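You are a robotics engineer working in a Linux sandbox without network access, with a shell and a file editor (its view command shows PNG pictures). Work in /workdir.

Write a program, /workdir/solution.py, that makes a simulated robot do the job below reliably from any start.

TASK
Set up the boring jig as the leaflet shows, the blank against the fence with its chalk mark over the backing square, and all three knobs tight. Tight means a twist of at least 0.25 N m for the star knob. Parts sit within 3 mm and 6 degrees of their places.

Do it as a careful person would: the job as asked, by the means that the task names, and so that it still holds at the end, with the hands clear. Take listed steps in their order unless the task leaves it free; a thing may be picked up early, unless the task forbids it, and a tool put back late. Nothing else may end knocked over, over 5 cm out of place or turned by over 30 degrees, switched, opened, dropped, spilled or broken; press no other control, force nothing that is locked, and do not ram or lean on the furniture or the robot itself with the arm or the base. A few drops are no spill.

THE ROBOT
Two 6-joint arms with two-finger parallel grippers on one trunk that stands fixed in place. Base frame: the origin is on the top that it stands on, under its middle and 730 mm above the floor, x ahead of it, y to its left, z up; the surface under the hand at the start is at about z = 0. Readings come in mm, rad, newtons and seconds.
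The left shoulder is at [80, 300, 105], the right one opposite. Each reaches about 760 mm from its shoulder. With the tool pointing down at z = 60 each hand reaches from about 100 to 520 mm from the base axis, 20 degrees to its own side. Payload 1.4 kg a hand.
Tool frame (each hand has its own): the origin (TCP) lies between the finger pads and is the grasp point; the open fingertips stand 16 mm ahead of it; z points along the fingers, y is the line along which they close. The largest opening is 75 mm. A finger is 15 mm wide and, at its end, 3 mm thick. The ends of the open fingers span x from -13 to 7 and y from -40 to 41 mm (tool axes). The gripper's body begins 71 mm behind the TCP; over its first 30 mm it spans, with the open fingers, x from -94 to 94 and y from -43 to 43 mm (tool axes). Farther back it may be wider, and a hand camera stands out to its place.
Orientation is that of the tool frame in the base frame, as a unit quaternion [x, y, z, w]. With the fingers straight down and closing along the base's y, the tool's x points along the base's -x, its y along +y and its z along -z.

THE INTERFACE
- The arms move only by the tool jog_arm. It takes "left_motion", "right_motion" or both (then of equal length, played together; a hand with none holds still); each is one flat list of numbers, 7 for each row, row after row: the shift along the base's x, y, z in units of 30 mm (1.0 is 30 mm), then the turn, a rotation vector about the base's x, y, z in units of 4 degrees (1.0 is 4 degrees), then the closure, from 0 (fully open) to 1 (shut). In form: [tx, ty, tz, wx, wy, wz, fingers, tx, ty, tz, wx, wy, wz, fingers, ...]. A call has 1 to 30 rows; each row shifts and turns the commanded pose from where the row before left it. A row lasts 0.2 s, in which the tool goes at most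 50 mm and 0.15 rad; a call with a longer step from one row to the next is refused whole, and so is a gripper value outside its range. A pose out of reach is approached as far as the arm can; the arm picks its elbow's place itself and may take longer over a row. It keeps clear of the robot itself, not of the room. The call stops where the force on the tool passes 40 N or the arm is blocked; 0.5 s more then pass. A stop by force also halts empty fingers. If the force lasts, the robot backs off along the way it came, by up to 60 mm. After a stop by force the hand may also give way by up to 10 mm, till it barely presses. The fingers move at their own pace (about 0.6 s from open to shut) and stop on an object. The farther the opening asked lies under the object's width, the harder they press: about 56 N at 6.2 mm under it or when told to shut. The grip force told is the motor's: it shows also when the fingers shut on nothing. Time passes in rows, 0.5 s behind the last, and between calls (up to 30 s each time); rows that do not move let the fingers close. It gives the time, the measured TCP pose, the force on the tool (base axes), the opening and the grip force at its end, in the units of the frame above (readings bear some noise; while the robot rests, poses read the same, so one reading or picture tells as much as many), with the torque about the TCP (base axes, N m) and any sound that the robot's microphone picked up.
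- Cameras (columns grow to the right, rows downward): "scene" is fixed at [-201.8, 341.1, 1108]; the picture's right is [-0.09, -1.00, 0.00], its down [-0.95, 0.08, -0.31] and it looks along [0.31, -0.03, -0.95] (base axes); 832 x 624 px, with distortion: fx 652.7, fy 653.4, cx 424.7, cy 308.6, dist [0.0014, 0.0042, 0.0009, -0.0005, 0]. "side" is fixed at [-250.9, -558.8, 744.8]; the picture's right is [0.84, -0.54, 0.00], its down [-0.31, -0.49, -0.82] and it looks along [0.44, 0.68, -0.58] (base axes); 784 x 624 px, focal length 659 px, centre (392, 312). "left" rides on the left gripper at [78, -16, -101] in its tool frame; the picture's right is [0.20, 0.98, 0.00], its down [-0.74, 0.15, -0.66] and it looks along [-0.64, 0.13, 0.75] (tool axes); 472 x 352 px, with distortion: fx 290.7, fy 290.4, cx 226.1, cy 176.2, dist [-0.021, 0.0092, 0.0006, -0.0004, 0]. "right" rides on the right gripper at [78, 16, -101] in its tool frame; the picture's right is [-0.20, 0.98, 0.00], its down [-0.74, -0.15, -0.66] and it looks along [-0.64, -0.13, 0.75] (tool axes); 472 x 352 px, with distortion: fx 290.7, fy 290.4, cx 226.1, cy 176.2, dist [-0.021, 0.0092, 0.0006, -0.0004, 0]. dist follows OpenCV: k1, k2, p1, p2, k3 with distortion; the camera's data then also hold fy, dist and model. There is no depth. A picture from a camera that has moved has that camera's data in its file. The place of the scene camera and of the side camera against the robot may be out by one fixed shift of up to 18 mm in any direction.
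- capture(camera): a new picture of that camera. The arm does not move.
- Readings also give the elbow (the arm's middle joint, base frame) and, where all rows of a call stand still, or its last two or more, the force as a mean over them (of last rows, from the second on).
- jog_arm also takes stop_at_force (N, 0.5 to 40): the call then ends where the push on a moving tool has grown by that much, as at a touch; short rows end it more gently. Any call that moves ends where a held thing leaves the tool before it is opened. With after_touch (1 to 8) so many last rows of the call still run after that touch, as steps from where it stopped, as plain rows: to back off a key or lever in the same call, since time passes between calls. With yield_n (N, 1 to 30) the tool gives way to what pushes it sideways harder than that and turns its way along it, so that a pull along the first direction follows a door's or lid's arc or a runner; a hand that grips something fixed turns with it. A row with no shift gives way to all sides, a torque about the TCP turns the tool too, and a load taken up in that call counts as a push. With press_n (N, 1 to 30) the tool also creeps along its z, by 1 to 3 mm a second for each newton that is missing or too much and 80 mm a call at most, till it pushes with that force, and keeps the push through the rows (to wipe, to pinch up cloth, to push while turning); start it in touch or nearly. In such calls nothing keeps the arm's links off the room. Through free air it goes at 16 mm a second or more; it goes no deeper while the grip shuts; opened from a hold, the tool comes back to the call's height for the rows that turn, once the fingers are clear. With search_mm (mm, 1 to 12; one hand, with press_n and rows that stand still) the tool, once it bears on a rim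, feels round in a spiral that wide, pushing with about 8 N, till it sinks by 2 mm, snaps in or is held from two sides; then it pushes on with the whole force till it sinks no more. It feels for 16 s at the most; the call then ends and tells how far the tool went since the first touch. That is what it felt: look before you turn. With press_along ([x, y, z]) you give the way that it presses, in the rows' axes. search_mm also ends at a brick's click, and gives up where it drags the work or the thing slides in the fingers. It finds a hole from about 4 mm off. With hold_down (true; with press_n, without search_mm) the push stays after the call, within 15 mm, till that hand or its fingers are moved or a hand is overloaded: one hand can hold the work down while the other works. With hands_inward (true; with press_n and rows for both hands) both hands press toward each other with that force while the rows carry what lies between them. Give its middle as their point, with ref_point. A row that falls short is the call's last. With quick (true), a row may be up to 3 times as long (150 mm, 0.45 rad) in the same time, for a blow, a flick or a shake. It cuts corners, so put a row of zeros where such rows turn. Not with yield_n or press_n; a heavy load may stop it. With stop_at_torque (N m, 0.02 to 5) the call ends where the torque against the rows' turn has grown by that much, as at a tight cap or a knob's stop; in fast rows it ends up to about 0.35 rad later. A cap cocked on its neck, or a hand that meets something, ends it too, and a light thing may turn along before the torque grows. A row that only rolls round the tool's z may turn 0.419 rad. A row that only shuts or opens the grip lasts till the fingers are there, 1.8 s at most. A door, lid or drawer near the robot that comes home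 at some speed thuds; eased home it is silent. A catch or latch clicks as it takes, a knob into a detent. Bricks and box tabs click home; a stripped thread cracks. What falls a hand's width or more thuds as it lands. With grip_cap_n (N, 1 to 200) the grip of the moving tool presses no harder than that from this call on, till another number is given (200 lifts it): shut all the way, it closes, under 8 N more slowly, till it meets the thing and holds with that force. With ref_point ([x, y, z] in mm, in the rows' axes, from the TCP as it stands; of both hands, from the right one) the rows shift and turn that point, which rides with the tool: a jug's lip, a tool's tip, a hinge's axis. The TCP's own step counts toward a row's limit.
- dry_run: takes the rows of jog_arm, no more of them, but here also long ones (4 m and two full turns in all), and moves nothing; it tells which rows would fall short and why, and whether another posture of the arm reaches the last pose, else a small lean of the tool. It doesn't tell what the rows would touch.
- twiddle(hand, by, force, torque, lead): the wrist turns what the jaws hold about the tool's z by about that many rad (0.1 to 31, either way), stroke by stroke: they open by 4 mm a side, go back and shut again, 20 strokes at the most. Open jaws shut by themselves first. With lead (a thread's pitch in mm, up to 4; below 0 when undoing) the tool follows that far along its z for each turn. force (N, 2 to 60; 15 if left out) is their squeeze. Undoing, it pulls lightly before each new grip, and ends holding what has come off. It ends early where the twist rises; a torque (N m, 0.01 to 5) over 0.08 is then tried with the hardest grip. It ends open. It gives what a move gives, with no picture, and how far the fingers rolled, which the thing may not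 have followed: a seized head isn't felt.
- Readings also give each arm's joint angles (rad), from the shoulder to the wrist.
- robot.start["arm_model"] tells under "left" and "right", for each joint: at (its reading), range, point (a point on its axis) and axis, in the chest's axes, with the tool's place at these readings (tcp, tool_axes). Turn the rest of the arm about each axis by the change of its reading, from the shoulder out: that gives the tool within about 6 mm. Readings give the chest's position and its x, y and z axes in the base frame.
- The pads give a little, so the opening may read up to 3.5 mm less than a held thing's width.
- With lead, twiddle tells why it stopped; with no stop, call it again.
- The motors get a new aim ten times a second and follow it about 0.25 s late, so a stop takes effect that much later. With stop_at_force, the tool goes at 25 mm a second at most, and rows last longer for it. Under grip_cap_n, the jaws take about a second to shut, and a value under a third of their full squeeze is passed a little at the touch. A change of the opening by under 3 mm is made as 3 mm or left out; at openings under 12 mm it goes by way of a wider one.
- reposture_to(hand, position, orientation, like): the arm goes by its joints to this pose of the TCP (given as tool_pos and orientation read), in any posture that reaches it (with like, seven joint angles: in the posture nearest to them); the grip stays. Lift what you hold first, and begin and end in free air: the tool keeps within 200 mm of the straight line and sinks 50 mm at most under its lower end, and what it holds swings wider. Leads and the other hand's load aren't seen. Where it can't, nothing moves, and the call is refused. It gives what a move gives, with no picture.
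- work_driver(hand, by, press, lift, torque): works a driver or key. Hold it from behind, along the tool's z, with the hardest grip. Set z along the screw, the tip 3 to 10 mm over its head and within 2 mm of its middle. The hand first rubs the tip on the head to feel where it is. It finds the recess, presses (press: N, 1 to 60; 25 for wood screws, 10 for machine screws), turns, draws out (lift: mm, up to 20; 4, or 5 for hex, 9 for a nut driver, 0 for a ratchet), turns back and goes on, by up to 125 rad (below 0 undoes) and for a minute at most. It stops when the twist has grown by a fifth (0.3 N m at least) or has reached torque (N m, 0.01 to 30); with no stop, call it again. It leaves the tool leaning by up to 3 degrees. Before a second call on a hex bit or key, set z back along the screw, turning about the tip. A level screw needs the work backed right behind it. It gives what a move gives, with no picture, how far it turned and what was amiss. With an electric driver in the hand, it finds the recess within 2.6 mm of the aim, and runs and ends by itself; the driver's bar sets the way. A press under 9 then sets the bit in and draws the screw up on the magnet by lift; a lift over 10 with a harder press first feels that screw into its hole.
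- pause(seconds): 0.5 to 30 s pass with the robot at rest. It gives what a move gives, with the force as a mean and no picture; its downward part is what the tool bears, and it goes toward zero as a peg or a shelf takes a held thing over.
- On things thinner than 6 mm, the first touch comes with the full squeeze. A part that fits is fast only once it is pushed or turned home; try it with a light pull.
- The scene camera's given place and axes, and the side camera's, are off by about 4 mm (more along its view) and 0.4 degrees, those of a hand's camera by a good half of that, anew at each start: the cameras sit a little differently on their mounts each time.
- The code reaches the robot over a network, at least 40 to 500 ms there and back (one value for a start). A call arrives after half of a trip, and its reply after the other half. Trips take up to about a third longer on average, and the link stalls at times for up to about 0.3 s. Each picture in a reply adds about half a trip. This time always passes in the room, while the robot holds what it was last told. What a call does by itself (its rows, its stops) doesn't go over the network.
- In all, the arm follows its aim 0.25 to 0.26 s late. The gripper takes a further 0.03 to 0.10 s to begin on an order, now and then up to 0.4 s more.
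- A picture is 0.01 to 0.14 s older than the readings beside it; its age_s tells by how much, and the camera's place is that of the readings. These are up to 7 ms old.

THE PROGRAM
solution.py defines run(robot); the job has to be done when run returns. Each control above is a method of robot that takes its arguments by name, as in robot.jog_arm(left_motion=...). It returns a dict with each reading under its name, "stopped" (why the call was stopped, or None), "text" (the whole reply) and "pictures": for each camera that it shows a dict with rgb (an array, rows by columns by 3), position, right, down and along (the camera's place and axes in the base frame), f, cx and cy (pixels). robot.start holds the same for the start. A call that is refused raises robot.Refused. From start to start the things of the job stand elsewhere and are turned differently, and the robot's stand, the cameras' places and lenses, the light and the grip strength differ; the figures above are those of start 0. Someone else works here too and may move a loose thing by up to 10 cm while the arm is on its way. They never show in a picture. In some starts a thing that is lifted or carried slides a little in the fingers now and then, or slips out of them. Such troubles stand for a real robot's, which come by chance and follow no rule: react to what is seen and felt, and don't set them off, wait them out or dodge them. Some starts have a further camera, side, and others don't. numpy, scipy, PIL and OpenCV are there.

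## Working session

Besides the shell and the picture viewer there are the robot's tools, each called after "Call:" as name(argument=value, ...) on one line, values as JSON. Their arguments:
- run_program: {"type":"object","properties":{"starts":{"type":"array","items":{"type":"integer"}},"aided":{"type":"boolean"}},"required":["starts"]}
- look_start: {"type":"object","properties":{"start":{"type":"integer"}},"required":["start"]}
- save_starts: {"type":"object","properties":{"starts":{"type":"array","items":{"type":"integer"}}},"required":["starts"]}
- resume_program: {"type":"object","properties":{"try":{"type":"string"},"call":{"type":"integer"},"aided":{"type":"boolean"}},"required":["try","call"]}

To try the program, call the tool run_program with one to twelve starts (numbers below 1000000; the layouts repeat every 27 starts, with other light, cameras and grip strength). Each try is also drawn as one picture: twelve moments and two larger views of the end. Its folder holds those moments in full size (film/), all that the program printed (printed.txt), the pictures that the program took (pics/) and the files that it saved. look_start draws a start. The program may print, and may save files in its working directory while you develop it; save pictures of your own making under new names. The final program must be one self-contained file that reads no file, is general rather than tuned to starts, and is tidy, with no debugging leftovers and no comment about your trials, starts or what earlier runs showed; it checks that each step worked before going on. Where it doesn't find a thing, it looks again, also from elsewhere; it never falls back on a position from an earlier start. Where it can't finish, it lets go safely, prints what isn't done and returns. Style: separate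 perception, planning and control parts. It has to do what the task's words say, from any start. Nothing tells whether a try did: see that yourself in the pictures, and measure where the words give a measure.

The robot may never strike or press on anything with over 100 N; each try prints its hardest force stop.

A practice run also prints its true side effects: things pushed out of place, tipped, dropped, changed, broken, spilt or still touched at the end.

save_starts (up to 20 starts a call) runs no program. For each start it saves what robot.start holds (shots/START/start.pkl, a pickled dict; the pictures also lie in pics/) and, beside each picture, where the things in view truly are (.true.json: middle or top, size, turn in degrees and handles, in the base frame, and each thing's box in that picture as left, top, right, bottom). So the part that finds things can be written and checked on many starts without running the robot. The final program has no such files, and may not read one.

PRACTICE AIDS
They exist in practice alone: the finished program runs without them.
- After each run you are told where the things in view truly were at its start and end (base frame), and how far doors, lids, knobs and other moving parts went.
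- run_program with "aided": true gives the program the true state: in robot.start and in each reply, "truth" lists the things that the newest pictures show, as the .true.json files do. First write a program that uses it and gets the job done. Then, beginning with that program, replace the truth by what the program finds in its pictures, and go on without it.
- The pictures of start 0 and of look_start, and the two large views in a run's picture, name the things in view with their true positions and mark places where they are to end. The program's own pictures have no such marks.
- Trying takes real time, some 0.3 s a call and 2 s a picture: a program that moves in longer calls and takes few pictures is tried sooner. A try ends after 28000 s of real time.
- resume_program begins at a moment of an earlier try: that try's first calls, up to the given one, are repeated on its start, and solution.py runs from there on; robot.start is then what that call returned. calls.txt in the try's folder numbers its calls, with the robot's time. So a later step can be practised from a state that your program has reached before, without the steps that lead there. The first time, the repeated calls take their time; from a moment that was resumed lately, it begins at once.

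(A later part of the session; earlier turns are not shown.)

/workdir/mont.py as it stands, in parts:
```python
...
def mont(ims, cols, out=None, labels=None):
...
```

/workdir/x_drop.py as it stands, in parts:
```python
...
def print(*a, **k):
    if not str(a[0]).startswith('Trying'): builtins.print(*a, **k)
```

Call:
run_program(starts=[293,294,296,298,300,301,304,306,309,311,314,322])

```text
start 293: the program ran to its end; ended at 1438 s after 592 calls; force stops 0; side effects: none; picture: runs/040_start293/film.png
truly, at the start (base frame, mm): backing square middle [293.0, -1.0, 6.0], turned -108.0 degrees; beech fence middle [449.0, 220.0, 15.0], turned -89.0 degrees; washer middle [351.0, 549.0, 25.0], turned -57.0 degrees; stop pin middle [101.0, 512.0, 18.0], turned 86.0 degrees; washer middle [309.0, 521.0, 25.0], turned -57.0 degrees; stop pin middle [148.0, 509.0, 18.0], turned 132.0 degrees; opener blank middle [142.0, -140.0, 11.0], turned -25.0 degrees; heel block middle [465.0, 0.0, 13.0], turned 150.0 degrees; clamp bar middle [44.0, 113.0, 7.0], turned -167.0 degrees; star knob middle [420.0, 595.0, 27.0], turned 128.0 degrees; star knob middle [473.0, 489.0, 19.0], turned -154.0 degrees; star knob middle [340.0, 454.0, 27.0], turned -130.0 degrees; cross screwdriver middle [338.0, -225.0, 15.0], turned 0.0 degrees; cross screw middle [463.0, -398.0, 24.0], turned -90.0 degrees; stop holder middle [208.0, 485.0, 10.0], turned -90.0 degrees; cast opener middle [258.0, -315.0, 17.0], turned 0.0 degrees
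truly, at the end (base frame, mm): backing square middle [288.0, 280.0, 32.0], turned -90.0 degrees; beech fence middle [332.0, 249.0, 53.0], turned -90.0 degrees; washer middle [332.0, 135.0, 69.0], turned -132.0 degrees; stop pin middle [288.0, 321.0, 40.0], turned 19.0 degrees; washer middle [332.0, 364.0, 69.0], turned -88.0 degrees; stop pin middle [288.0, 169.0, 40.0], turned 28.0 degrees; opener blank middle [289.0, 245.0, 49.0], turned -90.0 degrees; heel block middle [209.0, 215.0, 47.0], turned 90.0 degrees; clamp bar middle [244.0, 214.0, 67.0], turned -90.0 degrees; star knob middle [332.0, 365.0, 83.0], turned -135.0 degrees; star knob middle [243.0, 215.0, 86.0], turned 36.0 degrees; star knob middle [331.0, 135.0, 83.0], turned -15.0 degrees; stop holder middle [208.0, 485.0, 10.0], turned -90.0 degrees; oak backboard middle [318.0, -550.0, 41.0], turned -90.0 degrees; cast opener middle [258.0, -315.0, 17.0], turned 0.0 degrees; knob board middle [379.0, 530.0, 14.0], turned -58.0 degrees
The jig is set up.

start 294: the program ran to its end; ended at 1762 s after 798 calls; force stops 0; side effects: none; picture: runs/040_start294/film.png
truly, at the start (base frame, mm): backing square middle [60.0, 129.0, 6.0], turned 26.0 degrees; beech fence middle [420.0, 370.0, 15.0], turned -94.0 degrees; washer middle [371.0, 671.0, 25.0], turned -107.0 degrees; stop pin middle [102.0, 486.0, 18.0], turned -144.0 degrees; washer middle [323.0, 686.0, 25.0], turned -107.0 degrees; stop pin middle [15.0, 573.0, 18.0], turned 12.0 degrees; opener blank middle [360.0, 50.0, 11.0], turned -30.0 degrees; heel block middle [419.0, 155.0, 13.0], turned 101.0 degrees; clamp bar middle [262.0, 166.0, 7.0], turned -92.0 degrees; star knob middle [437.0, 694.0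, 14.0], turned 164.0 degrees; star knob middle [435.0, 615.0, 27.0], turned 93.0 degrees; star knob middle [310.0, 595.0, 27.0], turned 177.0 degrees; cross screw middle [463.0, -298.0, 24.0], turned -90.0 degrees; cross screw middle [463.0, -342.0, 24.0], turned -90.0 degrees; screw block middle [463.0, -320.0, 11.0], turned -90.0 degrees; jig base middle [278.0, 350.0, 41.0], turned -90.0 degrees
truly, at the end (base frame, mm): backing square middle [289.0, 381.0, 32.0], turned -180.0 degrees; beech fence middle [332.0, 350.0, 53.0], turned -90.0 degrees; washer middle [333.0, 236.0, 69.0], turned 178.0 degrees; stop pin middle [289.0, 270.0, 40.0], turned -167.0 degrees; washer middle [332.0, 466.0, 69.0], turned -138.0 degrees; stop pin middle [289.0, 422.0, 40.0], turned -32.0 degrees; opener blank middle [289.0, 345.0, 49.0], turned -90.0 degrees; heel block middle [210.0, 315.0, 47.0], turned 90.0 degrees; clamp bar middle [244.0, 316.0, 67.0], turned -90.0 degrees; star knob middle [244.0, 315.0, 86.0], turned -81.0 degrees; star knob middle [332.0, 466.0, 83.0], turned -72.0 degrees; star knob middle [333.0, 236.0, 83.0], turned -17.0 degrees; cross screw middle [463.0, -298.0, 24.0], turned -90.0 degrees; cross screw middle [463.0, -342.0, 24.0], turned -90.0 degrees; screw block middle [463.0, -320.0, 11.0], turned -90.0 degrees; thumb nut middle [463.0, -453.0, 23.0], turned -90.0 degrees
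Trying again: the fingers did not close on the stop pin.
Trying again: the heel block does not go into its place.
The jig is set up.

start 296: the program ran to its end; ended at 1418 s after 563 calls; force stops 0; side effects: none; picture: runs/040_start296/film.png
truly, at the start (base frame, mm): backing square middle [22.0, 128.0, 6.0], turned -154.0 degrees; beech fence middle [376.0, 224.0, 15.0], turned -97.0 degrees; washer middle [298.0, 570.0, 25.0], turned -91.0 degrees; stop pin middle [481.0, 493.0, 18.0], turned 55.0 degrees; washer middle [248.0, 571.0, 25.0], turned -91.0 degrees; stop pin middle [80.0, 611.0, 10.0], turned -9.0 degrees; opener blank middle [289.0, -39.0, 11.0], turned -63.0 degrees; heel block middle [122.0, 79.0, 13.0], turned 77.0 degrees; clamp bar middle [120.0, -22.0, 7.0], turned 157.0 degrees; star knob middle [358.0, 569.0, 27.0], turned -91.0 degrees; star knob middle [407.0, 487.0, 12.0], turned -45.0 degrees; star knob middle [297.0, 506.0, 27.0], turned -91.0 degrees; cross screw middle [413.0, -348.0, 24.0], turned -90.0 degrees; screw block middle [413.0, -370.0, 11.0], turned -90.0 degrees; cross screw middle [413.0, -392.0, 24.0], turned -90.0 degrees; knob board middle [306.0, 538.0, 14.0], turned -91.0 degrees
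truly, at the end (base frame, mm): backing square middle [239.0, 330.0, 32.0], turned 0.0 degrees; beech fence middle [282.0, 301.0, 53.0], turned -90.0 degrees; washer middle [283.0, 185.0, 69.0], turned -165.0 degrees; stop pin middle [239.0, 371.0, 40.0], turned 118.0 degrees; washer middle [281.0, 415.0, 69.0], turned -121.0 degrees; stop pin middle [238.0, 219.0, 40.0], turned -70.0 degrees; opener blank middle [238.0, 295.0, 49.0], turned -90.0 degrees; heel block middle [160.0, 266.0, 47.0], turned 90.0 degrees; clamp bar middle [193.0, 265.0, 67.0], turned -90.0 degrees; star knob middle [282.0, 185.0, 83.0], turned 43.0 degrees; star knob middle [282.0, 415.0, 83.0], turned 167.0 degrees; star knob middle [194.0, 265.0, 86.0], turned 32.0 degrees; cross screw middle [413.0, -348.0, 24.0], turned -90.0 degrees; screw block middle [413.0, -370.0, 11.0], turned -90.0 degrees; cross screw middle [413.0, -392.0, 24.0], turned -90.0 degrees; cross screwdriver middle [288.0, -175.0, 15.0], turned 0.0 degrees
Trying again: the stop pin has moved.
The jig is set up.

start 298: the program ran to its end; ended at 1799 s after 731 calls; force stops 0; side effects: none; picture: runs/040_start298/film.png
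truly, at the start (base frame, mm): backing square middle [277.0, -305.0, 6.0], turned -44.0 degrees; beech fence middle [431.0, -70.0, 15.0], turned -94.0 degrees; washer middle [343.0, 238.0, 25.0], turned -99.0 degrees; stop pin middle [18.0, 91.0, 18.0], turned 26.0 degrees; washer middle [293.0, 246.0, 25.0], turned -99.0 degrees; stop pin middle [119.0, 66.0, 18.0], turned -4.0 degrees; opener blank middle [280.0, -423.0, 11.0], turned 127.0 degrees; heel block middle [14.0, -101.0, 13.0], turned 135.0 degrees; clamp bar middle [403.0, -302.0, 7.0], turned 81.0 degrees; star knob middle [485.0, 201.0, 12.0], turned 155.0 degrees; star knob middle [405.0, 144.0, 27.0], turned 163.0 degrees; star knob middle [328.0, 161.0, 27.0], turned 35.0 degrees; knob board middle [345.0, 205.0, 14.0], turned -99.0 degrees; stop holder middle [208.0, 185.0, 10.0], turned -90.0 degrees; cross screwdriver middle [338.0, -525.0, 15.0], turned 0.0 degrees; jig leaflet middle [612.0, -109.0, 133.0], turned -93.0 degrees
truly, at the end (base frame, mm): backing square middle [289.0, -20.0, 32.0], turned -1.0 degrees; beech fence middle [333.0, -51.0, 53.0], turned -91.0 degrees; washer middle [331.0, -166.0, 69.0], turned -146.0 degrees; stop pin middle [288.0, -131.0, 40.0], turned 55.0 degrees; washer middle [334.0, 64.0, 69.0], turned -130.0 degrees; stop pin middle [290.0, 21.0, 40.0], turned 11.0 degrees; opener blank middle [290.0, -55.0, 49.0], turned -91.0 degrees; heel block middle [210.0, -84.0, 47.0], turned -91.0 degrees; clamp bar middle [243.0, -84.0, 67.0], turned 90.0 degrees; star knob middle [331.0, -166.0, 83.0], turned -70.0 degrees; star knob middle [334.0, 64.0, 83.0], turned -14.0 degrees; star knob middle [244.0, -84.0, 86.0], turned -164.0 degrees; cross screwdriver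 middle [338.0, -525.0, 15.0], turned 0.0 degrees; knob board middle [345.0, 205.0, 14.0], turned -99.0 degrees; cast opener middle [258.0, -615.0, 17.0], turned 0.0 degrees; stop holder middle [208.0, 185.0, 10.0], turned -90.0 degrees
Trying again: the heel block does not go into its place.
The jig is set up.

start 300: the program ran to its end; ended at 1367 s after 595 calls; force stops 0; side effects: none; picture: runs/040_start300/film.png
truly, at the start (base frame, mm): backing square middle [228.0, 183.0, 6.0], turned 49.0 degrees; beech fence middle [439.0, 396.0, 15.0], turned -88.0 degrees; washer middle [333.0, 726.0, 25.0], turned -92.0 degrees; stop pin middle [146.0, 607.0, 18.0], turned 28.0 degrees; washer middle [283.0, 728.0, 25.0], turned -92.0 degrees; stop pin middle [107.0, 726.0, 18.0], turned 156.0 degrees; opener blank middle [239.0, 77.0, 11.0], turned -168.0 degrees; heel block middle [116.0, 525.0, 13.0], turned -15.0 degrees; clamp bar middle [474.0, 186.0, 7.0], turned -171.0 degrees; star knob middle [424.0, 777.0, 12.0], turned -156.0 degrees; star knob middle [468.0, 673.0, 12.0], turned -65.0 degrees; star knob middle [336.0, 681.0, 27.0], turned 178.0 degrees; cross screw middle [463.0, -242.0, 24.0], turned -90.0 degrees; thumb nut middle [463.0, -353.0, 23.0], turned -90.0 degrees; oak backboard middle [318.0, -350.0, 41.0], turned -90.0 degrees; screw block middle [463.0, -220.0, 11.0], turned -90.0 degrees
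truly, at the end (base frame, mm): backing square middle [288.0, 480.0, 32.0], turned 91.0 degrees; beech fence middle [332.0, 450.0, 53.0], turned -90.0 degrees; washer middle [332.0, 335.0, 69.0], turned -121.0 degrees; stop pin middle [289.0, 369.0, 40.0], turned -32.0 degrees; washer middle [331.0, 565.0, 69.0], turned -106.0 degrees; stop pin middle [288.0, 521.0, 40.0], turned 114.0 degrees; opener blank middle [289.0, 445.0, 49.0], turned -90.0 degrees; heel block middle [210.0, 414.0, 47.0], turned -90.0 degrees; clamp bar middle [243.0, 415.0, 67.0], turned -89.0 degrees; star knob middle [333.0, 335.0, 83.0], turned -10.0 degrees; star knob middle [244.0, 415.0, 86.0], turned 154.0 degrees; star knob middle [331.0, 565.0, 83.0], turned -135.0 degrees; cross screw middle [463.0, -242.0, 24.0], turned -90.0 degrees; thumb nut middle [463.0, -353.0, 23.0], turned -90.0 degrees; oak backboard middle [318.0, -350.0, 41.0], turned -90.0 degrees; screw block middle [463.0, -220.0, 11.0], turned -90.0 degrees
Trying again: a pose is out of reach.
The jig is set up.

start 301: the program ran to its end; ended at 1456 s after 599 calls; force stops 0; side effects: none; picture: runs/040_start301/film.png
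truly, at the start (base frame, mm): backing square middle [145.0, -103.0, 6.0], turned -134.0 degrees; beech fence middle [408.0, 181.0, 15.0], turned -90.0 degrees; washer middle [333.0, 441.0, 25.0], turned -85.0 degrees; stop pin middle [104.0, 117.0, 18.0], turned 71.0 degrees; washer middle [284.0, 436.0, 25.0], turned -85.0 degrees; stop pin middle [129.0, 461.0, 18.0], turned 135.0 degrees; opener blank middle [274.0, -133.0, 11.0], turned -33.0 degrees; heel block middle [352.0, -225.0, 13.0], turned -9.0 degrees; clamp bar middle [415.0, -38.0, 7.0], turned 7.0 degrees; star knob middle [470.0, 449.0, 12.0], turned 177.0 degrees; star knob middle [391.0, 421.0, 27.0], turned 52.0 degrees; star knob middle [305.0, 353.0, 27.0], turned -73.0 degrees; cross screwdriver middle [338.0, -325.0, 15.0], turned 0.0 degrees; knob board middle [344.0, 410.0, 14.0], turned -85.0 degrees; jig base middle [278.0, 150.0, 41.0], turned -90.0 degrees; cast opener middle [258.0, -415.0, 17.0], turned 0.0 degrees
truly, at the end (base frame, mm): backing square middle [289.0, 181.0, 32.0], turned -91.0 degrees; beech fence middle [332.0, 151.0, 53.0], turned -91.0 degrees; washer middle [334.0, 266.0, 69.0], turned -115.0 degrees; stop pin middle [290.0, 223.0, 40.0], turned 131.0 degrees; washer middle [331.0, 37.0, 69.0], turned -160.0 degrees; stop pin middle [288.0, 71.0, 40.0], turned 29.0 degrees; opener blank middle [289.0, 146.0, 49.0], turned -91.0 degrees; heel block middle [209.0, 117.0, 47.0], turned 89.0 degrees; clamp bar middle [243.0, 117.0, 67.0], turned 89.0 degrees; star knob middle [334.0, 266.0, 83.0], turned -19.0 degrees; star knob middle [244.0, 117.0, 86.0], turned 142.0 degrees; star knob middle [331.0, 36.0, 83.0], turned 107.0 degrees; stop holder middle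 [208.0, 385.0, 10.0], turned -90.0 degrees; cast opener middle [258.0, -415.0, 17.0], turned 0.0 degrees; knob board middle [344.0, 409.0, 14.0], turned -85.0 degrees; cross screwdriver middle [338.0, -325.0, 15.0], turned 0.0 degrees
Trying again: the fence has slipped.
The jig is set up.

start 304: the program ran to its end; ended at 1456 s after 677 calls; force stops 0; side effects: none; picture: runs/040_start304/film.png
truly, at the start (base frame, mm): backing square middle [148.0, 233.0, 6.0], turned -102.0 degrees; beech fence middle [442.0, 435.0, 15.0], turned -76.0 degrees; washer middle [335.0, 727.0, 25.0], turned -90.0 degrees; stop pin middle [22.0, 676.0, 18.0], turned 173.0 degrees; washer middle [285.0, 727.0, 25.0], turned -90.0 degrees; stop pin middle [329.0, 794.0, 18.0], turned -178.0 degrees; opener blank middle [378.0, 76.0, 11.0], turned 38.0 degrees; heel block middle [94.0, 443.0, 13.0], turned 176.0 degrees; clamp bar middle [435.0, 183.0, 7.0], turned -91.0 degrees; star knob middle [413.0, 798.0, 12.0], turned 157.0 degrees; star knob middle [474.0, 671.0, 12.0], turned -2.0 degrees; star knob middle [389.0, 643.0, 27.0], turned 169.0 degrees; cross screw middle [463.0, -242.0, 24.0], turned -90.0 degrees; thumb nut middle [463.0, -353.0, 23.0], turned -90.0 degrees; oak backboard middle [318.0, -350.0, 41.0], turned -90.0 degrees; screw block middle [463.0, -220.0, 11.0], turned -90.0 degrees
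truly, at the end (base frame, mm): backing square middle [287.0, 481.0, 32.0], turned 0.0 degrees; beech fence middle [331.0, 451.0, 53.0], turned -89.0 degrees; washer middle [332.0, 336.0, 69.0], turned -134.0 degrees; stop pin middle [287.0, 522.0, 40.0], turned 130.0 degrees; stop pin middle [288.0, 370.0, 40.0], turned 17.0 degrees; opener blank middle [288.0, 446.0, 49.0], turned -89.0 degrees; heel block middle [209.0, 415.0, 47.0], turned 91.0 degrees; clamp bar middle [243.0, 416.0, 67.0], turned -90.0 degrees; star knob middle [331.0, 566.0, 83.0], turned -15.0 degrees; star knob middle [243.0, 416.0, 86.0], turned -141.0 degrees; star knob middle [332.0, 336.0, 83.0], turned -15.0 degrees; cross screw middle [463.0, -242.0, 24.0], turned -90.0 degrees; thumb nut middle [463.0, -353.0, 23.0], turned -90.0 degrees; oak backboard middle [318.0, -350.0, 41.0], turned -90.0 degrees; screw block middle [463.0, -220.0, 11.0], turned -90.0 degrees; cross screw middle [463.0, -198.0, 24.0], turned -90.0 degrees
Trying again: the backing square has moved.
Trying again: the fingers met something on their way down.
The jig is set up.

start 306: the program ran to its end; ended at 1476 s after 667 calls; force stops 0; side effects: none; picture: runs/040_start306/film.png
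truly, at the start (base frame, mm): backing square middle [7.0, -146.0, 6.0], turned -93.0 degrees; beech fence middle [430.0, -70.0, 15.0], turned -98.0 degrees; washer middle [348.0, 235.0, 25.0], turned -94.0 degrees; stop pin middle [517.0, 251.0, 18.0], turned -57.0 degrees; washer middle [298.0, 239.0, 25.0], turned -94.0 degrees; stop pin middle [358.0, 341.0, 18.0], turned -14.0 degrees; opener blank middle [309.0, -308.0, 11.0], turned 16.0 degrees; heel block middle [81.0, -56.0, 13.0], turned 171.0 degrees; clamp bar middle [260.0, -425.0, 7.0], turned 47.0 degrees; star knob middle [422.0, 230.0, 27.0], turned 101.0 degrees; star knob middle [444.0, 158.0, 14.0], turned 66.0 degrees; star knob middle [302.0, 165.0, 27.0], turned 22.0 degrees; knob board middle [354.0, 203.0, 14.0], turned -94.0 degrees; stop holder middle [208.0, 185.0, 10.0], turned -90.0 degrees; cross screwdriver middle [338.0, -525.0, 15.0], turned 0.0 degrees; jig base middle [278.0, -50.0, 41.0], turned -90.0 degrees
truly, at the end (base frame, mm): backing square middle [290.0, -20.0, 32.0], turned -91.0 degrees; beech fence middle [334.0, -51.0, 53.0], turned -91.0 degrees; washer middle [335.0, 65.0, 69.0], turned -122.0 degrees; stop pin middle [290.0, 21.0, 40.0], turned -103.0 degrees; washer middle [332.0, -165.0, 69.0], turned -145.0 degrees; stop pin middle [289.0, -131.0, 40.0], turned -92.0 degrees; opener blank middle [290.0, -56.0, 49.0], turned -91.0 degrees; heel block middle [210.0, -83.0, 47.0], turned -91.0 degrees; clamp bar middle [244.0, -84.0, 67.0], turned 89.0 degrees; star knob middle [332.0, -165.0, 83.0], turned -130.0 degrees; star knob middle [244.0, -84.0, 86.0], turned -152.0 degrees; star knob middle [335.0, 65.0, 83.0], turned -134.0 degrees; cross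 screwdriver middle [338.0, -525.0, 15.0], turned 0.0 degrees; cast opener middle [258.0, -615.0, 17.0], turned 0.0 degrees; knob board middle [354.0, 203.0, 14.0], turned -94.0 degrees; stop holder middle [208.0, 185.0, 10.0], turned -90.0 degrees
The jig is set up.

start 309: the program ran to its end; ended at 1531 s after 561 calls; force stops 0; side effects: none; picture: runs/040_start309/film.png
truly, at the start (base frame, mm): backing square middle [104.0, 86.0, 6.0], turned 21.0 degrees; beech fence middle [423.0, 250.0, 15.0], turned -90.0 degrees; washer middle [335.0, 527.0, 25.0], turned -90.0 degrees; stop pin middle [481.0, 288.0, 18.0], turned 86.0 degrees; washer middle [285.0, 527.0, 25.0], turned -90.0 degrees; stop pin middle [281.0, 604.0, 18.0], turned 111.0 degrees; opener blank middle [174.0, -65.0, 11.0], turned -14.0 degrees; heel block middle [366.0, -25.0, 13.0], turned -144.0 degrees; clamp bar middle [313.0, -133.0, 7.0], turned -100.0 degrees; star knob middle [484.0, 522.0, 12.0], turned 124.0 degrees; star knob middle [464.0, 446.0, 12.0], turned -141.0 degrees; star knob middle [289.0, 468.0, 27.0], turned -113.0 degrees; cross screwdriver middle [338.0, -225.0, 15.0], turned 0.0 degrees; cross screw middle [463.0, -398.0, 24.0], turned -90.0 degrees; stop holder middle [208.0, 485.0, 10.0], turned -90.0 degrees; screw block middle [463.0, -420.0, 11.0], turned -90.0 degrees
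truly, at the end (base frame, mm): backing square middle [288.0, 280.0, 32.0], turned 180.0 degrees; beech fence middle [332.0, 251.0, 53.0], turned -90.0 degrees; washer middle [332.0, 364.0, 69.0], turned -123.0 degrees; stop pin middle [289.0, 321.0, 40.0], turned 125.0 degrees; washer middle [331.0, 135.0, 69.0], turned -166.0 degrees; stop pin middle [288.0, 169.0, 40.0], turned 22.0 degrees; opener blank middle [289.0, 245.0, 49.0], turned -90.0 degrees; heel block middle [210.0, 215.0, 47.0], turned -90.0 degrees; clamp bar middle [243.0, 215.0, 67.0], turned -90.0 degrees; star knob middle [332.0, 365.0, 83.0], turned -134.0 degrees; star knob middle [331.0, 135.0, 83.0], turned -15.0 degrees; star knob middle [243.0, 215.0, 86.0], turned 37.0 degrees; stop holder middle [208.0, 485.0, 10.0], turned -90.0 degrees; cast opener middle [258.0, -315.0, 17.0], turned 0.0 degrees; oak backboard middle [318.0, -550.0, 41.0], turned -90.0 degrees; knob board middle [343.0, 495.0, 14.0], turned -90.0 degrees
The jig is set up.

start 311: the program ran to its end; ended at 1549 s after 639 calls; force stops 0; side effects: none; picture: runs/040_start311/film.png
truly, at the start (base frame, mm): backing square middle [28.0, -135.0, 6.0], turned 160.0 degrees; beech fence middle [362.0, 2.0, 15.0], turned -91.0 degrees; washer middle [280.0, 278.0, 25.0], turned -84.0 degrees; stop pin middle [30.0, 128.0, 18.0], turned -93.0 degrees; washer middle [231.0, 273.0, 25.0], turned -84.0 degrees; stop pin middle [48.0, -65.0, 18.0], turned 76.0 degrees; opener blank middle [279.0, -271.0, 11.0], turned -4.0 degrees; heel block middle [416.0, -70.0, 13.0], turned -85.0 degrees; clamp bar middle [440.0, -310.0, 7.0], turned 40.0 degrees; star knob middle [351.0, 362.0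, 12.0], turned 112.0 degrees; star knob middle [394.0, 215.0, 13.0], turned -8.0 degrees; star knob middle [249.0, 201.0, 27.0], turned 99.0 degrees; knob board middle [292.0, 247.0, 14.0], turned -84.0 degrees; cross screwdriver middle [288.0, -475.0, 15.0], turned 0.0 degrees; stop holder middle [158.0, 235.0, 10.0], turned -90.0 degrees; jig leaflet middle [569.0, 3.0, 133.0], turned -91.0 degrees
truly, at the end (base frame, mm): backing square middle [238.0, 29.0, 32.0], turned 180.0 degrees; beech fence middle [282.0, -1.0, 53.0], turned -90.0 degrees; washer middle [282.0, -115.0, 69.0], turned -129.0 degrees; stop pin middle [238.0, -81.0, 40.0], turned 134.0 degrees; washer middle [282.0, 115.0, 69.0], turned -113.0 degrees; stop pin middle [239.0, 71.0, 40.0], turned -89.0 degrees; opener blank middle [238.0, -6.0, 49.0], turned -90.0 degrees; heel block middle [160.0, -35.0, 47.0], turned -90.0 degrees; clamp bar middle [193.0, -36.0, 67.0], turned 90.0 degrees; star knob middle [282.0, 115.0, 83.0], turned -139.0 degrees; star knob middle [282.0, -115.0, 83.0], turned 103.0 degrees; star knob middle [193.0, -35.0, 86.0], turned -91.0 degrees; cross screwdriver middle [288.0, -475.0, 15.0], turned 0.0 degrees; cast opener middle [208.0, -565.0, 17.0], turned 0.0 degrees; stop holder middle [158.0, 235.0, 10.0], turned -90.0 degrees; knob board middle [292.0, 247.0, 14.0], turned -84.0 degrees
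The jig is set up.

start 314: the program ran to its end; ended at 1411 s after 625 calls; force stops 0; side effects: none; picture: runs/040_start314/film.png
truly, at the start (base frame, mm): backing square middle [20.0, -163.0, 6.0], turned -171.0 degrees; beech fence middle [424.0, 7.0, 15.0], turned -96.0 degrees; washer middle [335.0, 327.0, 25.0], turned -90.0 degrees; stop pin middle [151.0, 156.0, 18.0], turned -16.0 degrees; washer middle [285.0, 327.0, 25.0], turned -90.0 degrees; stop pin middle [275.0, 402.0, 18.0], turned -107.0 degrees; opener blank middle [293.0, -245.0, 11.0], turned -108.0 degrees; heel block middle [102.0, -115.0, 13.0], turned -101.0 degrees; clamp bar middle [404.0, -247.0, 7.0], turned -74.0 degrees; star knob middle [460.0, 301.0, 12.0], turned -107.0 degrees; star knob middle [436.0, 228.0, 13.0], turned 91.0 degrees; star knob middle [335.0, 263.0, 27.0], turned -90.0 degrees; knob board middle [343.0, 295.0, 14.0], turned -90.0 degrees; cross screwdriver middle [338.0, -425.0, 15.0], turned 0.0 degrees; stop holder middle [208.0, 285.0, 10.0], turned -90.0 degrees; cast opener middle [258.0, -515.0, 17.0], turned 0.0 degrees
truly, at the end (base frame, mm): backing square middle [289.0, 80.0, 32.0], turned 90.0 degrees; beech fence middle [332.0, 49.0, 53.0], turned -90.0 degrees; washer middle [331.0, -65.0, 69.0], turned -151.0 degrees; stop pin middle [288.0, -31.0, 40.0], turned -2.0 degrees; washer middle [332.0, 165.0, 69.0], turned -123.0 degrees; opener blank middle [289.0, 45.0, 49.0], turned -90.0 degrees; heel block middle [209.0, 16.0, 47.0], turned -91.0 degrees; clamp bar middle [243.0, 15.0, 67.0], turned -91.0 degrees; star knob middle [331.0, -65.0, 83.0], turned -13.0 degrees; star knob middle [243.0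, 16.0, 86.0], turned -144.0 degrees; star knob middle [333.0, 165.0, 83.0], turned 105.0 degrees; cast opener middle [258.0, -515.0, 17.0], turned 0.0 degrees; stop holder middle [208.0, 285.0, 10.0], turned -90.0 degrees; cross screwdriver middle [338.0, -425.0, 15.0], turned 0.0 degrees; knob board middle [343.0, 295.0, 14.0], turned -90.0 degrees; cross screw middle [463.0, -598.0, 24.0], turned -90.0 degrees
The jig is set up.

start 322: the program ran to its end; ended at 1370 s after 607 calls; force stops 0; side effects: none; picture: runs/040_start322/film.png
truly, at the start (base frame, mm): backing square middle [97.0, 35.0, 6.0], turned 11.0 degrees; beech fence middle [447.0, 199.0, 15.0], turned 97.0 degrees; washer middle [350.0, 488.0, 25.0], turned -88.0 degrees; stop pin middle [128.0, 196.0, 18.0], turned 179.0 degrees; washer middle [300.0, 487.0, 25.0], turned -88.0 degrees; stop pin middle [133.0, 367.0, 18.0], turned 75.0 degrees; opener blank middle [196.0, -97.0, 11.0], turned 14.0 degrees; heel block middle [464.0, 5.0, 13.0], turned 158.0 degrees; clamp bar middle [389.0, -18.0, 7.0], turned -167.0 degrees; star knob middle [369.0, 549.0, 12.0], turned -139.0 degrees; star knob middle [494.0, 448.0, 12.0], turned -162.0 degrees; star knob middle [352.0, 424.0, 27.0], turned -88.0 degrees; cross screwdriver middle [338.0, -275.0, 15.0], turned 0.0 degrees; cast opener middle [258.0, -365.0, 17.0], turned 0.0 degrees; cross screw middle [463.0, -448.0, 24.0], turned -90.0 degrees; screw block middle [463.0, -470.0, 11.0], turned -90.0 degrees
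truly, at the end (base frame, mm): backing square middle [289.0, 230.0, 32.0], turned 90.0 degrees; beech fence middle [332.0, 199.0, 53.0], turned 90.0 degrees; washer middle [331.0, 85.0, 69.0], turned -148.0 degrees; stop pin middle [289.0, 271.0, 40.0], turned 108.0 degrees; washer middle [332.0, 315.0, 69.0], turned -117.0 degrees; stop pin middle [289.0, 119.0, 40.0], turned -109.0 degrees; opener blank middle [267.0, 193.0, 49.0], turned -81.0 degrees; heel block middle [209.0, 165.0, 47.0], turned 90.0 degrees; clamp bar middle [389.0, -18.0, 7.0], turned -167.0 degrees; star knob middle [369.0, 549.0, 12.0], turned -139.0 degrees; star knob middle [332.0, 315.0, 83.0], turned -19.0 degrees; star knob middle [332.0, 85.0, 83.0], turned 51.0 degrees; stop holder middle [208.0, 435.0, 10.0], turned -90.0 degrees; cast opener middle [258.0, -365.0, 17.0], turned 0.0 degrees; knob board middle [359.0, 457.0, 14.0], turned -88.0 degrees; oak backboard middle [318.0, -600.0, 41.0], turned -90.0 degrees
Trying again: the stop pin has moved.
Trying again: the fingers met something on their way down.
Trying again: the fingers met something on their way down.
Trying again: the fingers met something on their way down.
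Trying again: the fingers met something on their way down.
Trying again: the fingers met something on their way down.
Trying again: the fingers met something on their way down.
Stopped: the fingers met something on their way down. Not done: blank, clamp bar, clamp star knob.
```

```bash
cd /workdir; ls runs/040_start322/pics/*.png | sed 's/.*\///; s/.png//' | tail -26 | tr '\n' ' '; awk '{printf "%s", ($4=="capture"?"c":($4=="jog_arm"?"j":"?"))} END{print ""}' runs/040_start322/calls.txt | cut -c400-; grep -n capture runs/040_start322/calls.txt | tail -26 | cut -d: -f2 | cut -d' ' -f1,2 | tr '\n' ';'; cat mont.py; python3 - <<'E'
import glob,cv2
from mont import mont
fs=sorted(glob.glob('runs/040_start322/pics/*.png'))[-20:]
mont([cv2.resize(cv2.imread(f),(354,264),interpolation=cv2.INTER_AREA) for f in fs[:16]],4,'v/a.png',[f.split('/')[-1][:-4] for f in fs[:16]])
E
```

```text
481_right 483_right 485_right 487_right 489_right 494_left 502_right 511_right 517_right 527_right 531_left 533_left 543_left 548_left 564_left 566_right 569_left 577_left 579_left 595_left 603_left 614_left 625_left 635_left 647_left 656_left jjjjjjcjjjjjjjc??????jjjcjcjcjcjcjcjcjcjcjjjc????jjjcjjjjjjjjcjjjjcjjjjjjjjjcjjjcjcjjjjjjjjcjjjjcjjjjjjjjjjjjjjjcjcjjcjjjjjjcjcjjjjjjjjjjjjjjjcjjjjjjcjjjjjjjjjjcjjjjjjjjjjcjjjjjjjjjcjjjjjjjjjjcjjjjjjjjcjjjjjj
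432 968.8;434 971.6;436 975.2;438 980.6;440 984.6;444 1008.8;452 1027.8;461 1046.9;466 1057.0;476 1073.7;480 1091.4;482 1098.1;491 1116.4;496 1126.8;512 1152.9;514 1160.3;517 1174.0;524 1190.5;526 1193.9;542 1225.3;549 1245.0;560 1265.8;571 1287.9;581 1306.2;592 1327.7;601 1350.8;import cv2, numpy as np, sys
def mont(ims, cols, out=None, labels=None):
    h=max(i.shape[0] for i in ims); w=max(i.shape[1] for i in ims)
    rows=(len(ims)+cols-1)//cols
    M=np.zeros((rows*h,cols*w,3),np.uint8)
    for k,i in enumerate(ims):
        r,c=divmod(k,cols)
        M[r*h:r*h+i.shape[0],c*w:c*w+i.shape[1]]=i
        if labels: cv2.putText(M,str(labels[k]),(c*w+4,r*h+16),0,0.55,(0,255,255),2)
    if out: cv2.imwrite(out,M)
    return M
```

View /workdir/v/a.png

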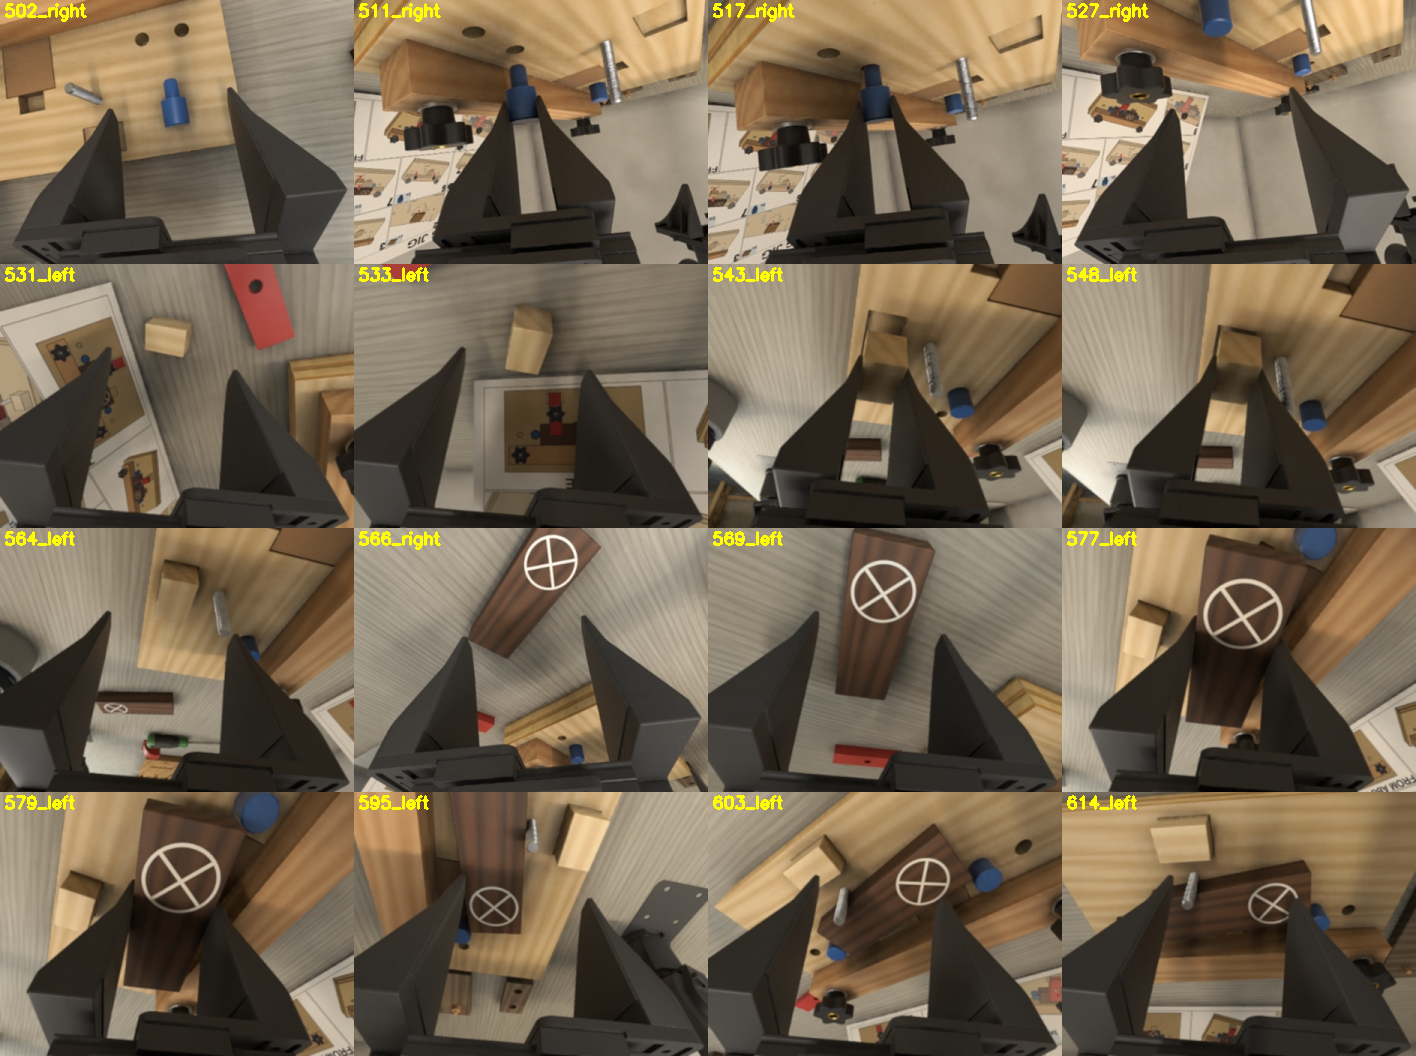

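```bash
cd /workdir; python3 - <<'E'
import glob,cv2
from mont import mont
fs=['runs/040_start322/pics/%s_left.png'%k for k in (579,595,603,625)]
mont([cv2.resize(cv2.imread(f),(613,457),interpolation=cv2.INTER_CUBIC) for f in fs],2,'v/a.png',[f.split('/')[-1][:-4] for f in fs])
E
sed -n '524,562p' runs/040_start322/calls.txt | awk '{printf "%s:%s%s ", $1,$2,($4=="capture"?"C":"")}'; echo; grep -n "def leaflet_steps" -A32 solution.py | cut -c1-170; grep -n "    def push(self, thing, shift" -A36 solution.py | cut -c1-170
```

```text
524:1190.5C 525:1193.7 526:1193.9C 527:1197.0 528:1199.0 529:1201.5 530:1203.9 531:1206.4 532:1207.5 533:1208.9 534:1210.6 535:1212.3 536:1213.1 537:1214.5 538:1215.8 539:1216.8 540:1223.9 541:1225.1 542:1225.3C 543:1230.0 544:1232.2 545:1234.7 546:1236.3 547:1238.0 548:1244.9 549:1245.0C 550:1250.1 551:1252.4 552:1254.5 553:1256.9 554:1257.8 555:1258.6 556:1259.5 557:1261.2 558:1262.5 559:1265.6 560:1265.8C 561:1270.6 562:1272.8 
1408:def leaflet_steps():
1409-    """The parts in the leaflet's order.
1410-
1411-    The blank comes down askew, clear of the pins, and is swung in between them to a finger's width from the fence.
1412-    """
1413-    def pair(kind, places, z, touch, **details):
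1414-        return [Step(kind, pose(at=(*place, z)), touch, where, **details) for place, where in zip(places, ("left", "right"))]
1415-
1416-    thread = dict(stops=(offset(z=THREAD_LENGTH),), onward=(offset(yaw=-45), offset(yaw=-90)))
1417-    return [Step(SQUARE, pose(at=(*POCKET, -6)), 12, leeway=6.5, ground=FINGER_NOTCHES + BASE.shape.solids[1:]),
1418-            Step(FENCE, pose(at=(0, FENCE_STUDS[0][1], 15)), 40),
1419-            *pair(WASHER, FENCE_STUDS, 31.5, 10, stops=(offset(z=3),), leeway=8.3),
1420-            *pair(KNOB, FENCE_STUDS, 45, 7, **thread),
1421-            *pair(PIN, INNER_HOLES, 2, 16, stops=(offset(), offset(z=7)), leeway=10.5),
1422-            Step(HEEL, pose(at=(*HEEL_POCKET, 9)), 4),
1423-            Step(BLANK, pose(at=(5, 10.4, 11)), 22, stops=(offset(-0.5, -21.3, 1.5, 12),), leeway=4.5,
1424-                 onward=(offset(3.5, 1.9, 0, -1), offset(1.9, 5.4, 0, -6), offset(0.5, 9.3, 0, -12),
1425-                         offset(0.5, 9.3, -2.5, -12))),
1426-            Step(BAR, pose(rot_z(np.pi / 2), (*CLAMP_STUD, 29)), 21),
1427-            Step(KNOB, pose(at=(*CLAMP_STUD, 48)), 7, "clamp", **thread)]
1428-
1429-
1430-def alike_poses(kind, T):
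1431-    """The poses in which a thing looks as it does at T."""
1432-    count = kind.folds or 24
1433-    flips = [np.eye(3)] if kind in (KNOB, PIN, BLANK) else [np.eye(3), rot_x(np.pi)]
1434-    return [T @ pose(rot_z(2 * np.pi * k / count) @ flip) for flip in flips for k in range(count)]
1435-
1436-
1437-def nearest_alike(kind, T, other):
1438-    """Of the poses that look like T, the one that is turned the least against another."""
1439-    T = max(alike_poses(kind, T), key=lambda option: np.trace(option[:3, :3].T @ other[:3, :3]))
1440-    return T if kind.folds else pose(aligning(other[:3, 2], T[:3, 2]) @ other[:3, :3], T[:3, 3])
1900:    def push(self, thing, shift, leans=(0,), asides=(0,)):
1901-        """How shut fingers can push a thing by a level shift, or None."""
1902-        toward, points = unit(shift), apply(thing.T, thing.kind.points)
1903-        across, fingers = np.cross(UP, toward), finger_points(0)
1904-        floor, top = points[:, 2].min(), points[:, 2].max()
1905-        own, solids = thing.solids(), self.obstacles(thing)
1906-        options = []
1907-        for arm, yaw, lean, aside in itertools.product(self.arms, np.arange(0, 360, 15) * DEG, leans, asides):
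1908-            out = unit(np.r_[thing.T[:2, 3] - shoulder(arm.sign)[:2], 0])
1909-            R = turn(np.cross(out, UP) * lean * DEG) @ rot_z(np.arctan2(toward[1], toward[0]) + yaw) @ TOOL_DOWN
1910-            tips = fingers @ R.T
1911-            lift = floor + min(7.5, 0.35 * (top - floor)) - tips[:, 2].min()
1912-            tips = tips[tips[:, 2] + lift < top]
1913-            lead = tips[tips @ toward > (tips @ toward).max() - 0.5].mean(0)
1914-            middle = np.r_[(thing.T[:3, 3] + aside * across - lead)[:2], lift]
1915-            back = next(back for back in itertools.count(1.)
1916-                        if min(solid.gap(tips + middle - back * toward).min() for solid in own) > 0)
1917-            start = pose(R, middle - (back + PUSH_GAP) * toward)
1918-            stances = [self.stance(arm, shifted(start, way), PUSH_RISE) for way in (0, shift + 12 * toward)]
1919-            if all(stances) and (yaw - np.pi + 0.1) ** 2 > 0.5:  # the fingers' backs slope, so they would ride up
1920-                cost = (stances[0][2] + abs(aside) / 10 + abs(lean) / 20 + abs(np.cos(yaw)) + self.dislike(start)
1921-                        + (0 if arm.model.calibrated else 3))
1922-                options.append((cost, Push(arm, start, shift), stances))
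1923-        best = (np.inf, None)
1924-        for cost, push, stances in sorted(options, key=lambda option: option[0]):
1925-            if cost < best[0]:
1926-                room = min(self.clearance(push.arm, q, 0, solids, floor=-10, other_arm=False)
1927-                           for stance in stances for q in stance[:2])
1928-                cost += max(7 - room, 0)
1929-                if room > 3 and cost < best[0] and self.guard_allows(push.arm, stances[0], 0):
1930-                    best = (cost, push)
1931-        return best[1]
1932-
1933-    def haul(self, thing):
1934-        """A push that brings a thing which no grasp reaches out into the open, or None."""
1935-        points = apply(thing.T, thing.kind.points)
1936-        level = points[:, 2].min() + 2
```

View /workdir/v/a.png

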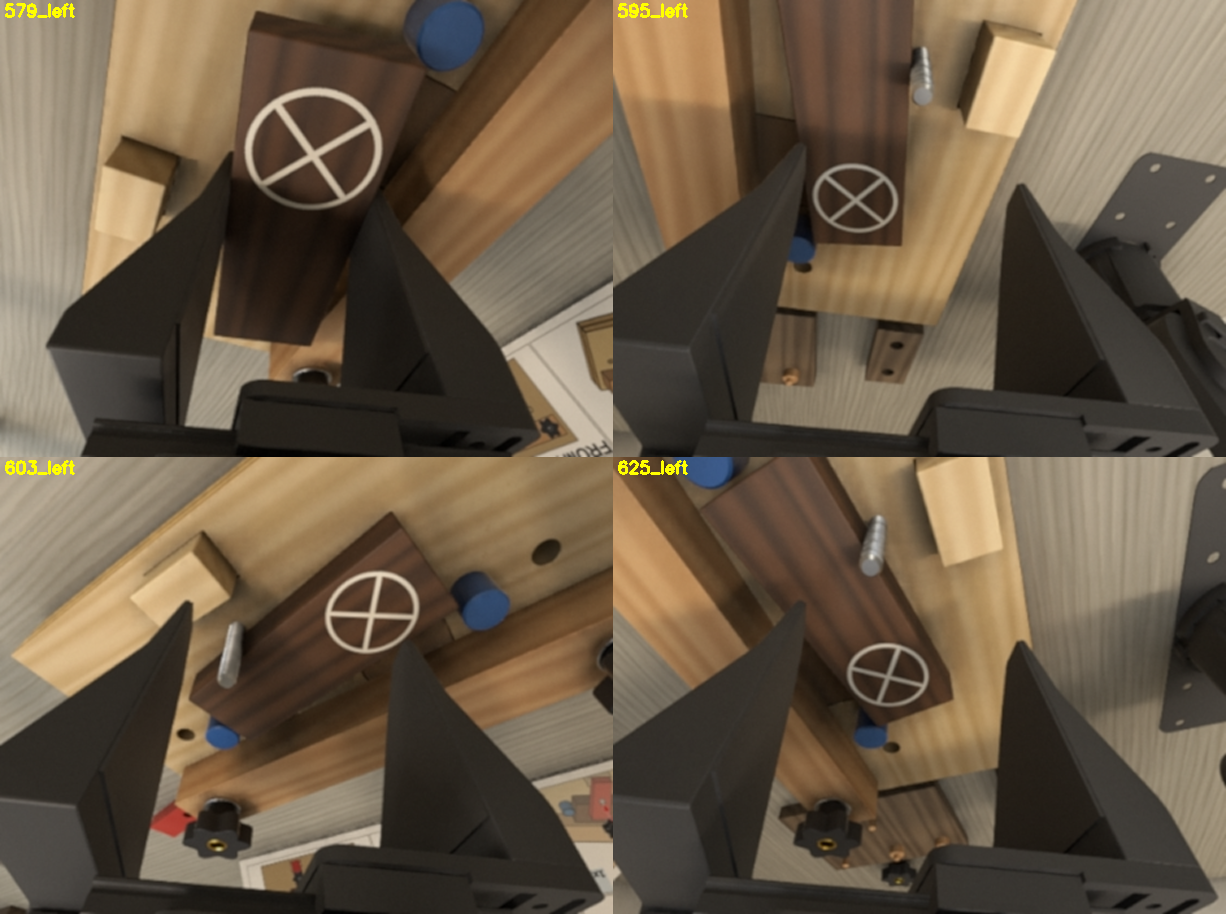

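```bash
cd /workdir; cat > solution.py <<'E'
def run(robot):
    s = robot.start
    print({k: s[k] for k in ("time", "left_tool_pos", "left_orientation", "left_contact_force", "left_torque", "left_opening")})
    for c in ("left", "scene"):
        r = robot.capture(camera=c)
        print([t for t in r.get("truth", []) if "blank" in str(t) or "pin" in str(t)])
E
```

```text
(no output)
```

Call:
resume_program(try="040_start322", call=535, aided=true)

```text
start 322: the program ran to its end; ended at 1213 s after 2 calls; force stops 0; side effects: jig blank is still touched; picture: runs/041_start322/film.png
truly, at the start (base frame, mm): backing square middle [97.0, 35.0, 6.0], turned 11.0 degrees; beech fence middle [447.0, 199.0, 15.0], turned 97.0 degrees; washer middle [350.0, 488.0, 25.0], turned -88.0 degrees; stop pin middle [128.0, 196.0, 18.0], turned 179.0 degrees; washer middle [300.0, 487.0, 25.0], turned -88.0 degrees; stop pin middle [133.0, 367.0, 18.0], turned 75.0 degrees; opener blank middle [196.0, -97.0, 11.0], turned 14.0 degrees; heel block middle [464.0, 5.0, 13.0], turned 158.0 degrees; clamp bar middle [389.0, -18.0, 7.0], turned -167.0 degrees; star knob middle [369.0, 549.0, 12.0], turned -139.0 degrees; star knob middle [494.0, 448.0, 12.0], turned -162.0 degrees; star knob middle [352.0, 424.0, 27.0], turned -88.0 degrees; cross screwdriver middle [338.0, -275.0, 15.0], turned 0.0 degrees; cast opener middle [258.0, -365.0, 17.0], turned 0.0 degrees; cross screw middle [463.0, -448.0, 24.0], turned -90.0 degrees; screw block middle [463.0, -470.0, 11.0], turned -90.0 degrees
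truly, at the end (base frame, mm): backing square middle [289.0, 230.0, 32.0], turned 90.0 degrees; beech fence middle [332.0, 199.0, 53.0], turned 90.0 degrees; washer middle [331.0, 85.0, 69.0], turned -148.0 degrees; stop pin middle [289.0, 271.0, 40.0], turned 110.0 degrees; washer middle [332.0, 315.0, 69.0], turned -117.0 degrees; stop pin middle [289.0, 119.0, 40.0], turned -109.0 degrees; opener blank middle [268.0, 196.0, 50.0], turned -85.0 degrees; heel block middle [209.0, 165.0, 47.0], turned 90.0 degrees; clamp bar middle [389.0, -18.0, 7.0], turned -167.0 degrees; star knob middle [369.0, 549.0, 12.0], turned -139.0 degrees; star knob middle [332.0, 315.0, 83.0], turned -19.0 degrees; star knob middle [332.0, 85.0, 83.0], turned 51.0 degrees; jig base middle [279.0, 200.0, 41.0], turned -90.0 degrees; cast opener middle [258.0, -365.0, 17.0], turned 0.0 degrees; stop holder middle [208.0, 435.0, 10.0], turned -90.0 degrees; knob board middle [359.0, 457.0, 14.0], turned -88.0 degrees
{'time': 1212.3, 'left_tool_pos': [269.6, 212.9, 61.7], 'left_orientation': [0.681, 0.732, -0.011, -0.01], 'left_contact_force': [-2.6, -4.3, 2.3], 'left_torque': [0.44, -0.01, 0.71], 'left_opening': 45.4}
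[{'name': 'stop pin', 'centre': [289.0, 271.0, 40.0], 'size': [20.0, 20.0, 36.0], 'yaw': 109.0, 'tilt': 2, 'foot_top_z': [22.0, 59.0]}, {'name': 'stop pin', 'centre': [289.0, 119.0, 40.0], 'size': [20.0, 20.0, 36.0], 'yaw': -109.0, 'tilt': 0, 'foot_top_z': [22.0, 58.0]}, {'name': 'opener blank', 'centre': [268.0, 197.0, 50.0], 'size': [130.0, 46.0, 22.0], 'yaw': -84.0, 'tilt': 2, 'foot_top_z': [38.0, 63.0]}]
[{'name': 'stop pin', 'centre': [289.0, 271.0, 40.0], 'size': [20.0, 20.0, 36.0], 'yaw': 109.0, 'tilt': 2, 'foot_top_z': [22.0, 59.0]}, {'name': 'stop pin', 'centre': [289.0, 119.0, 40.0], 'size': [20.0, 20.0, 36.0], 'yaw': -109.0, 'tilt': 0, 'foot_top_z': [22.0, 58.0]}, {'name': 'opener blank', 'centre': [268.0, 196.0, 50.0], 'size': [130.0, 46.0, 22.0], 'yaw': -84.0, 'tilt': 2, 'foot_top_z': [38.0, 63.0]}]
```

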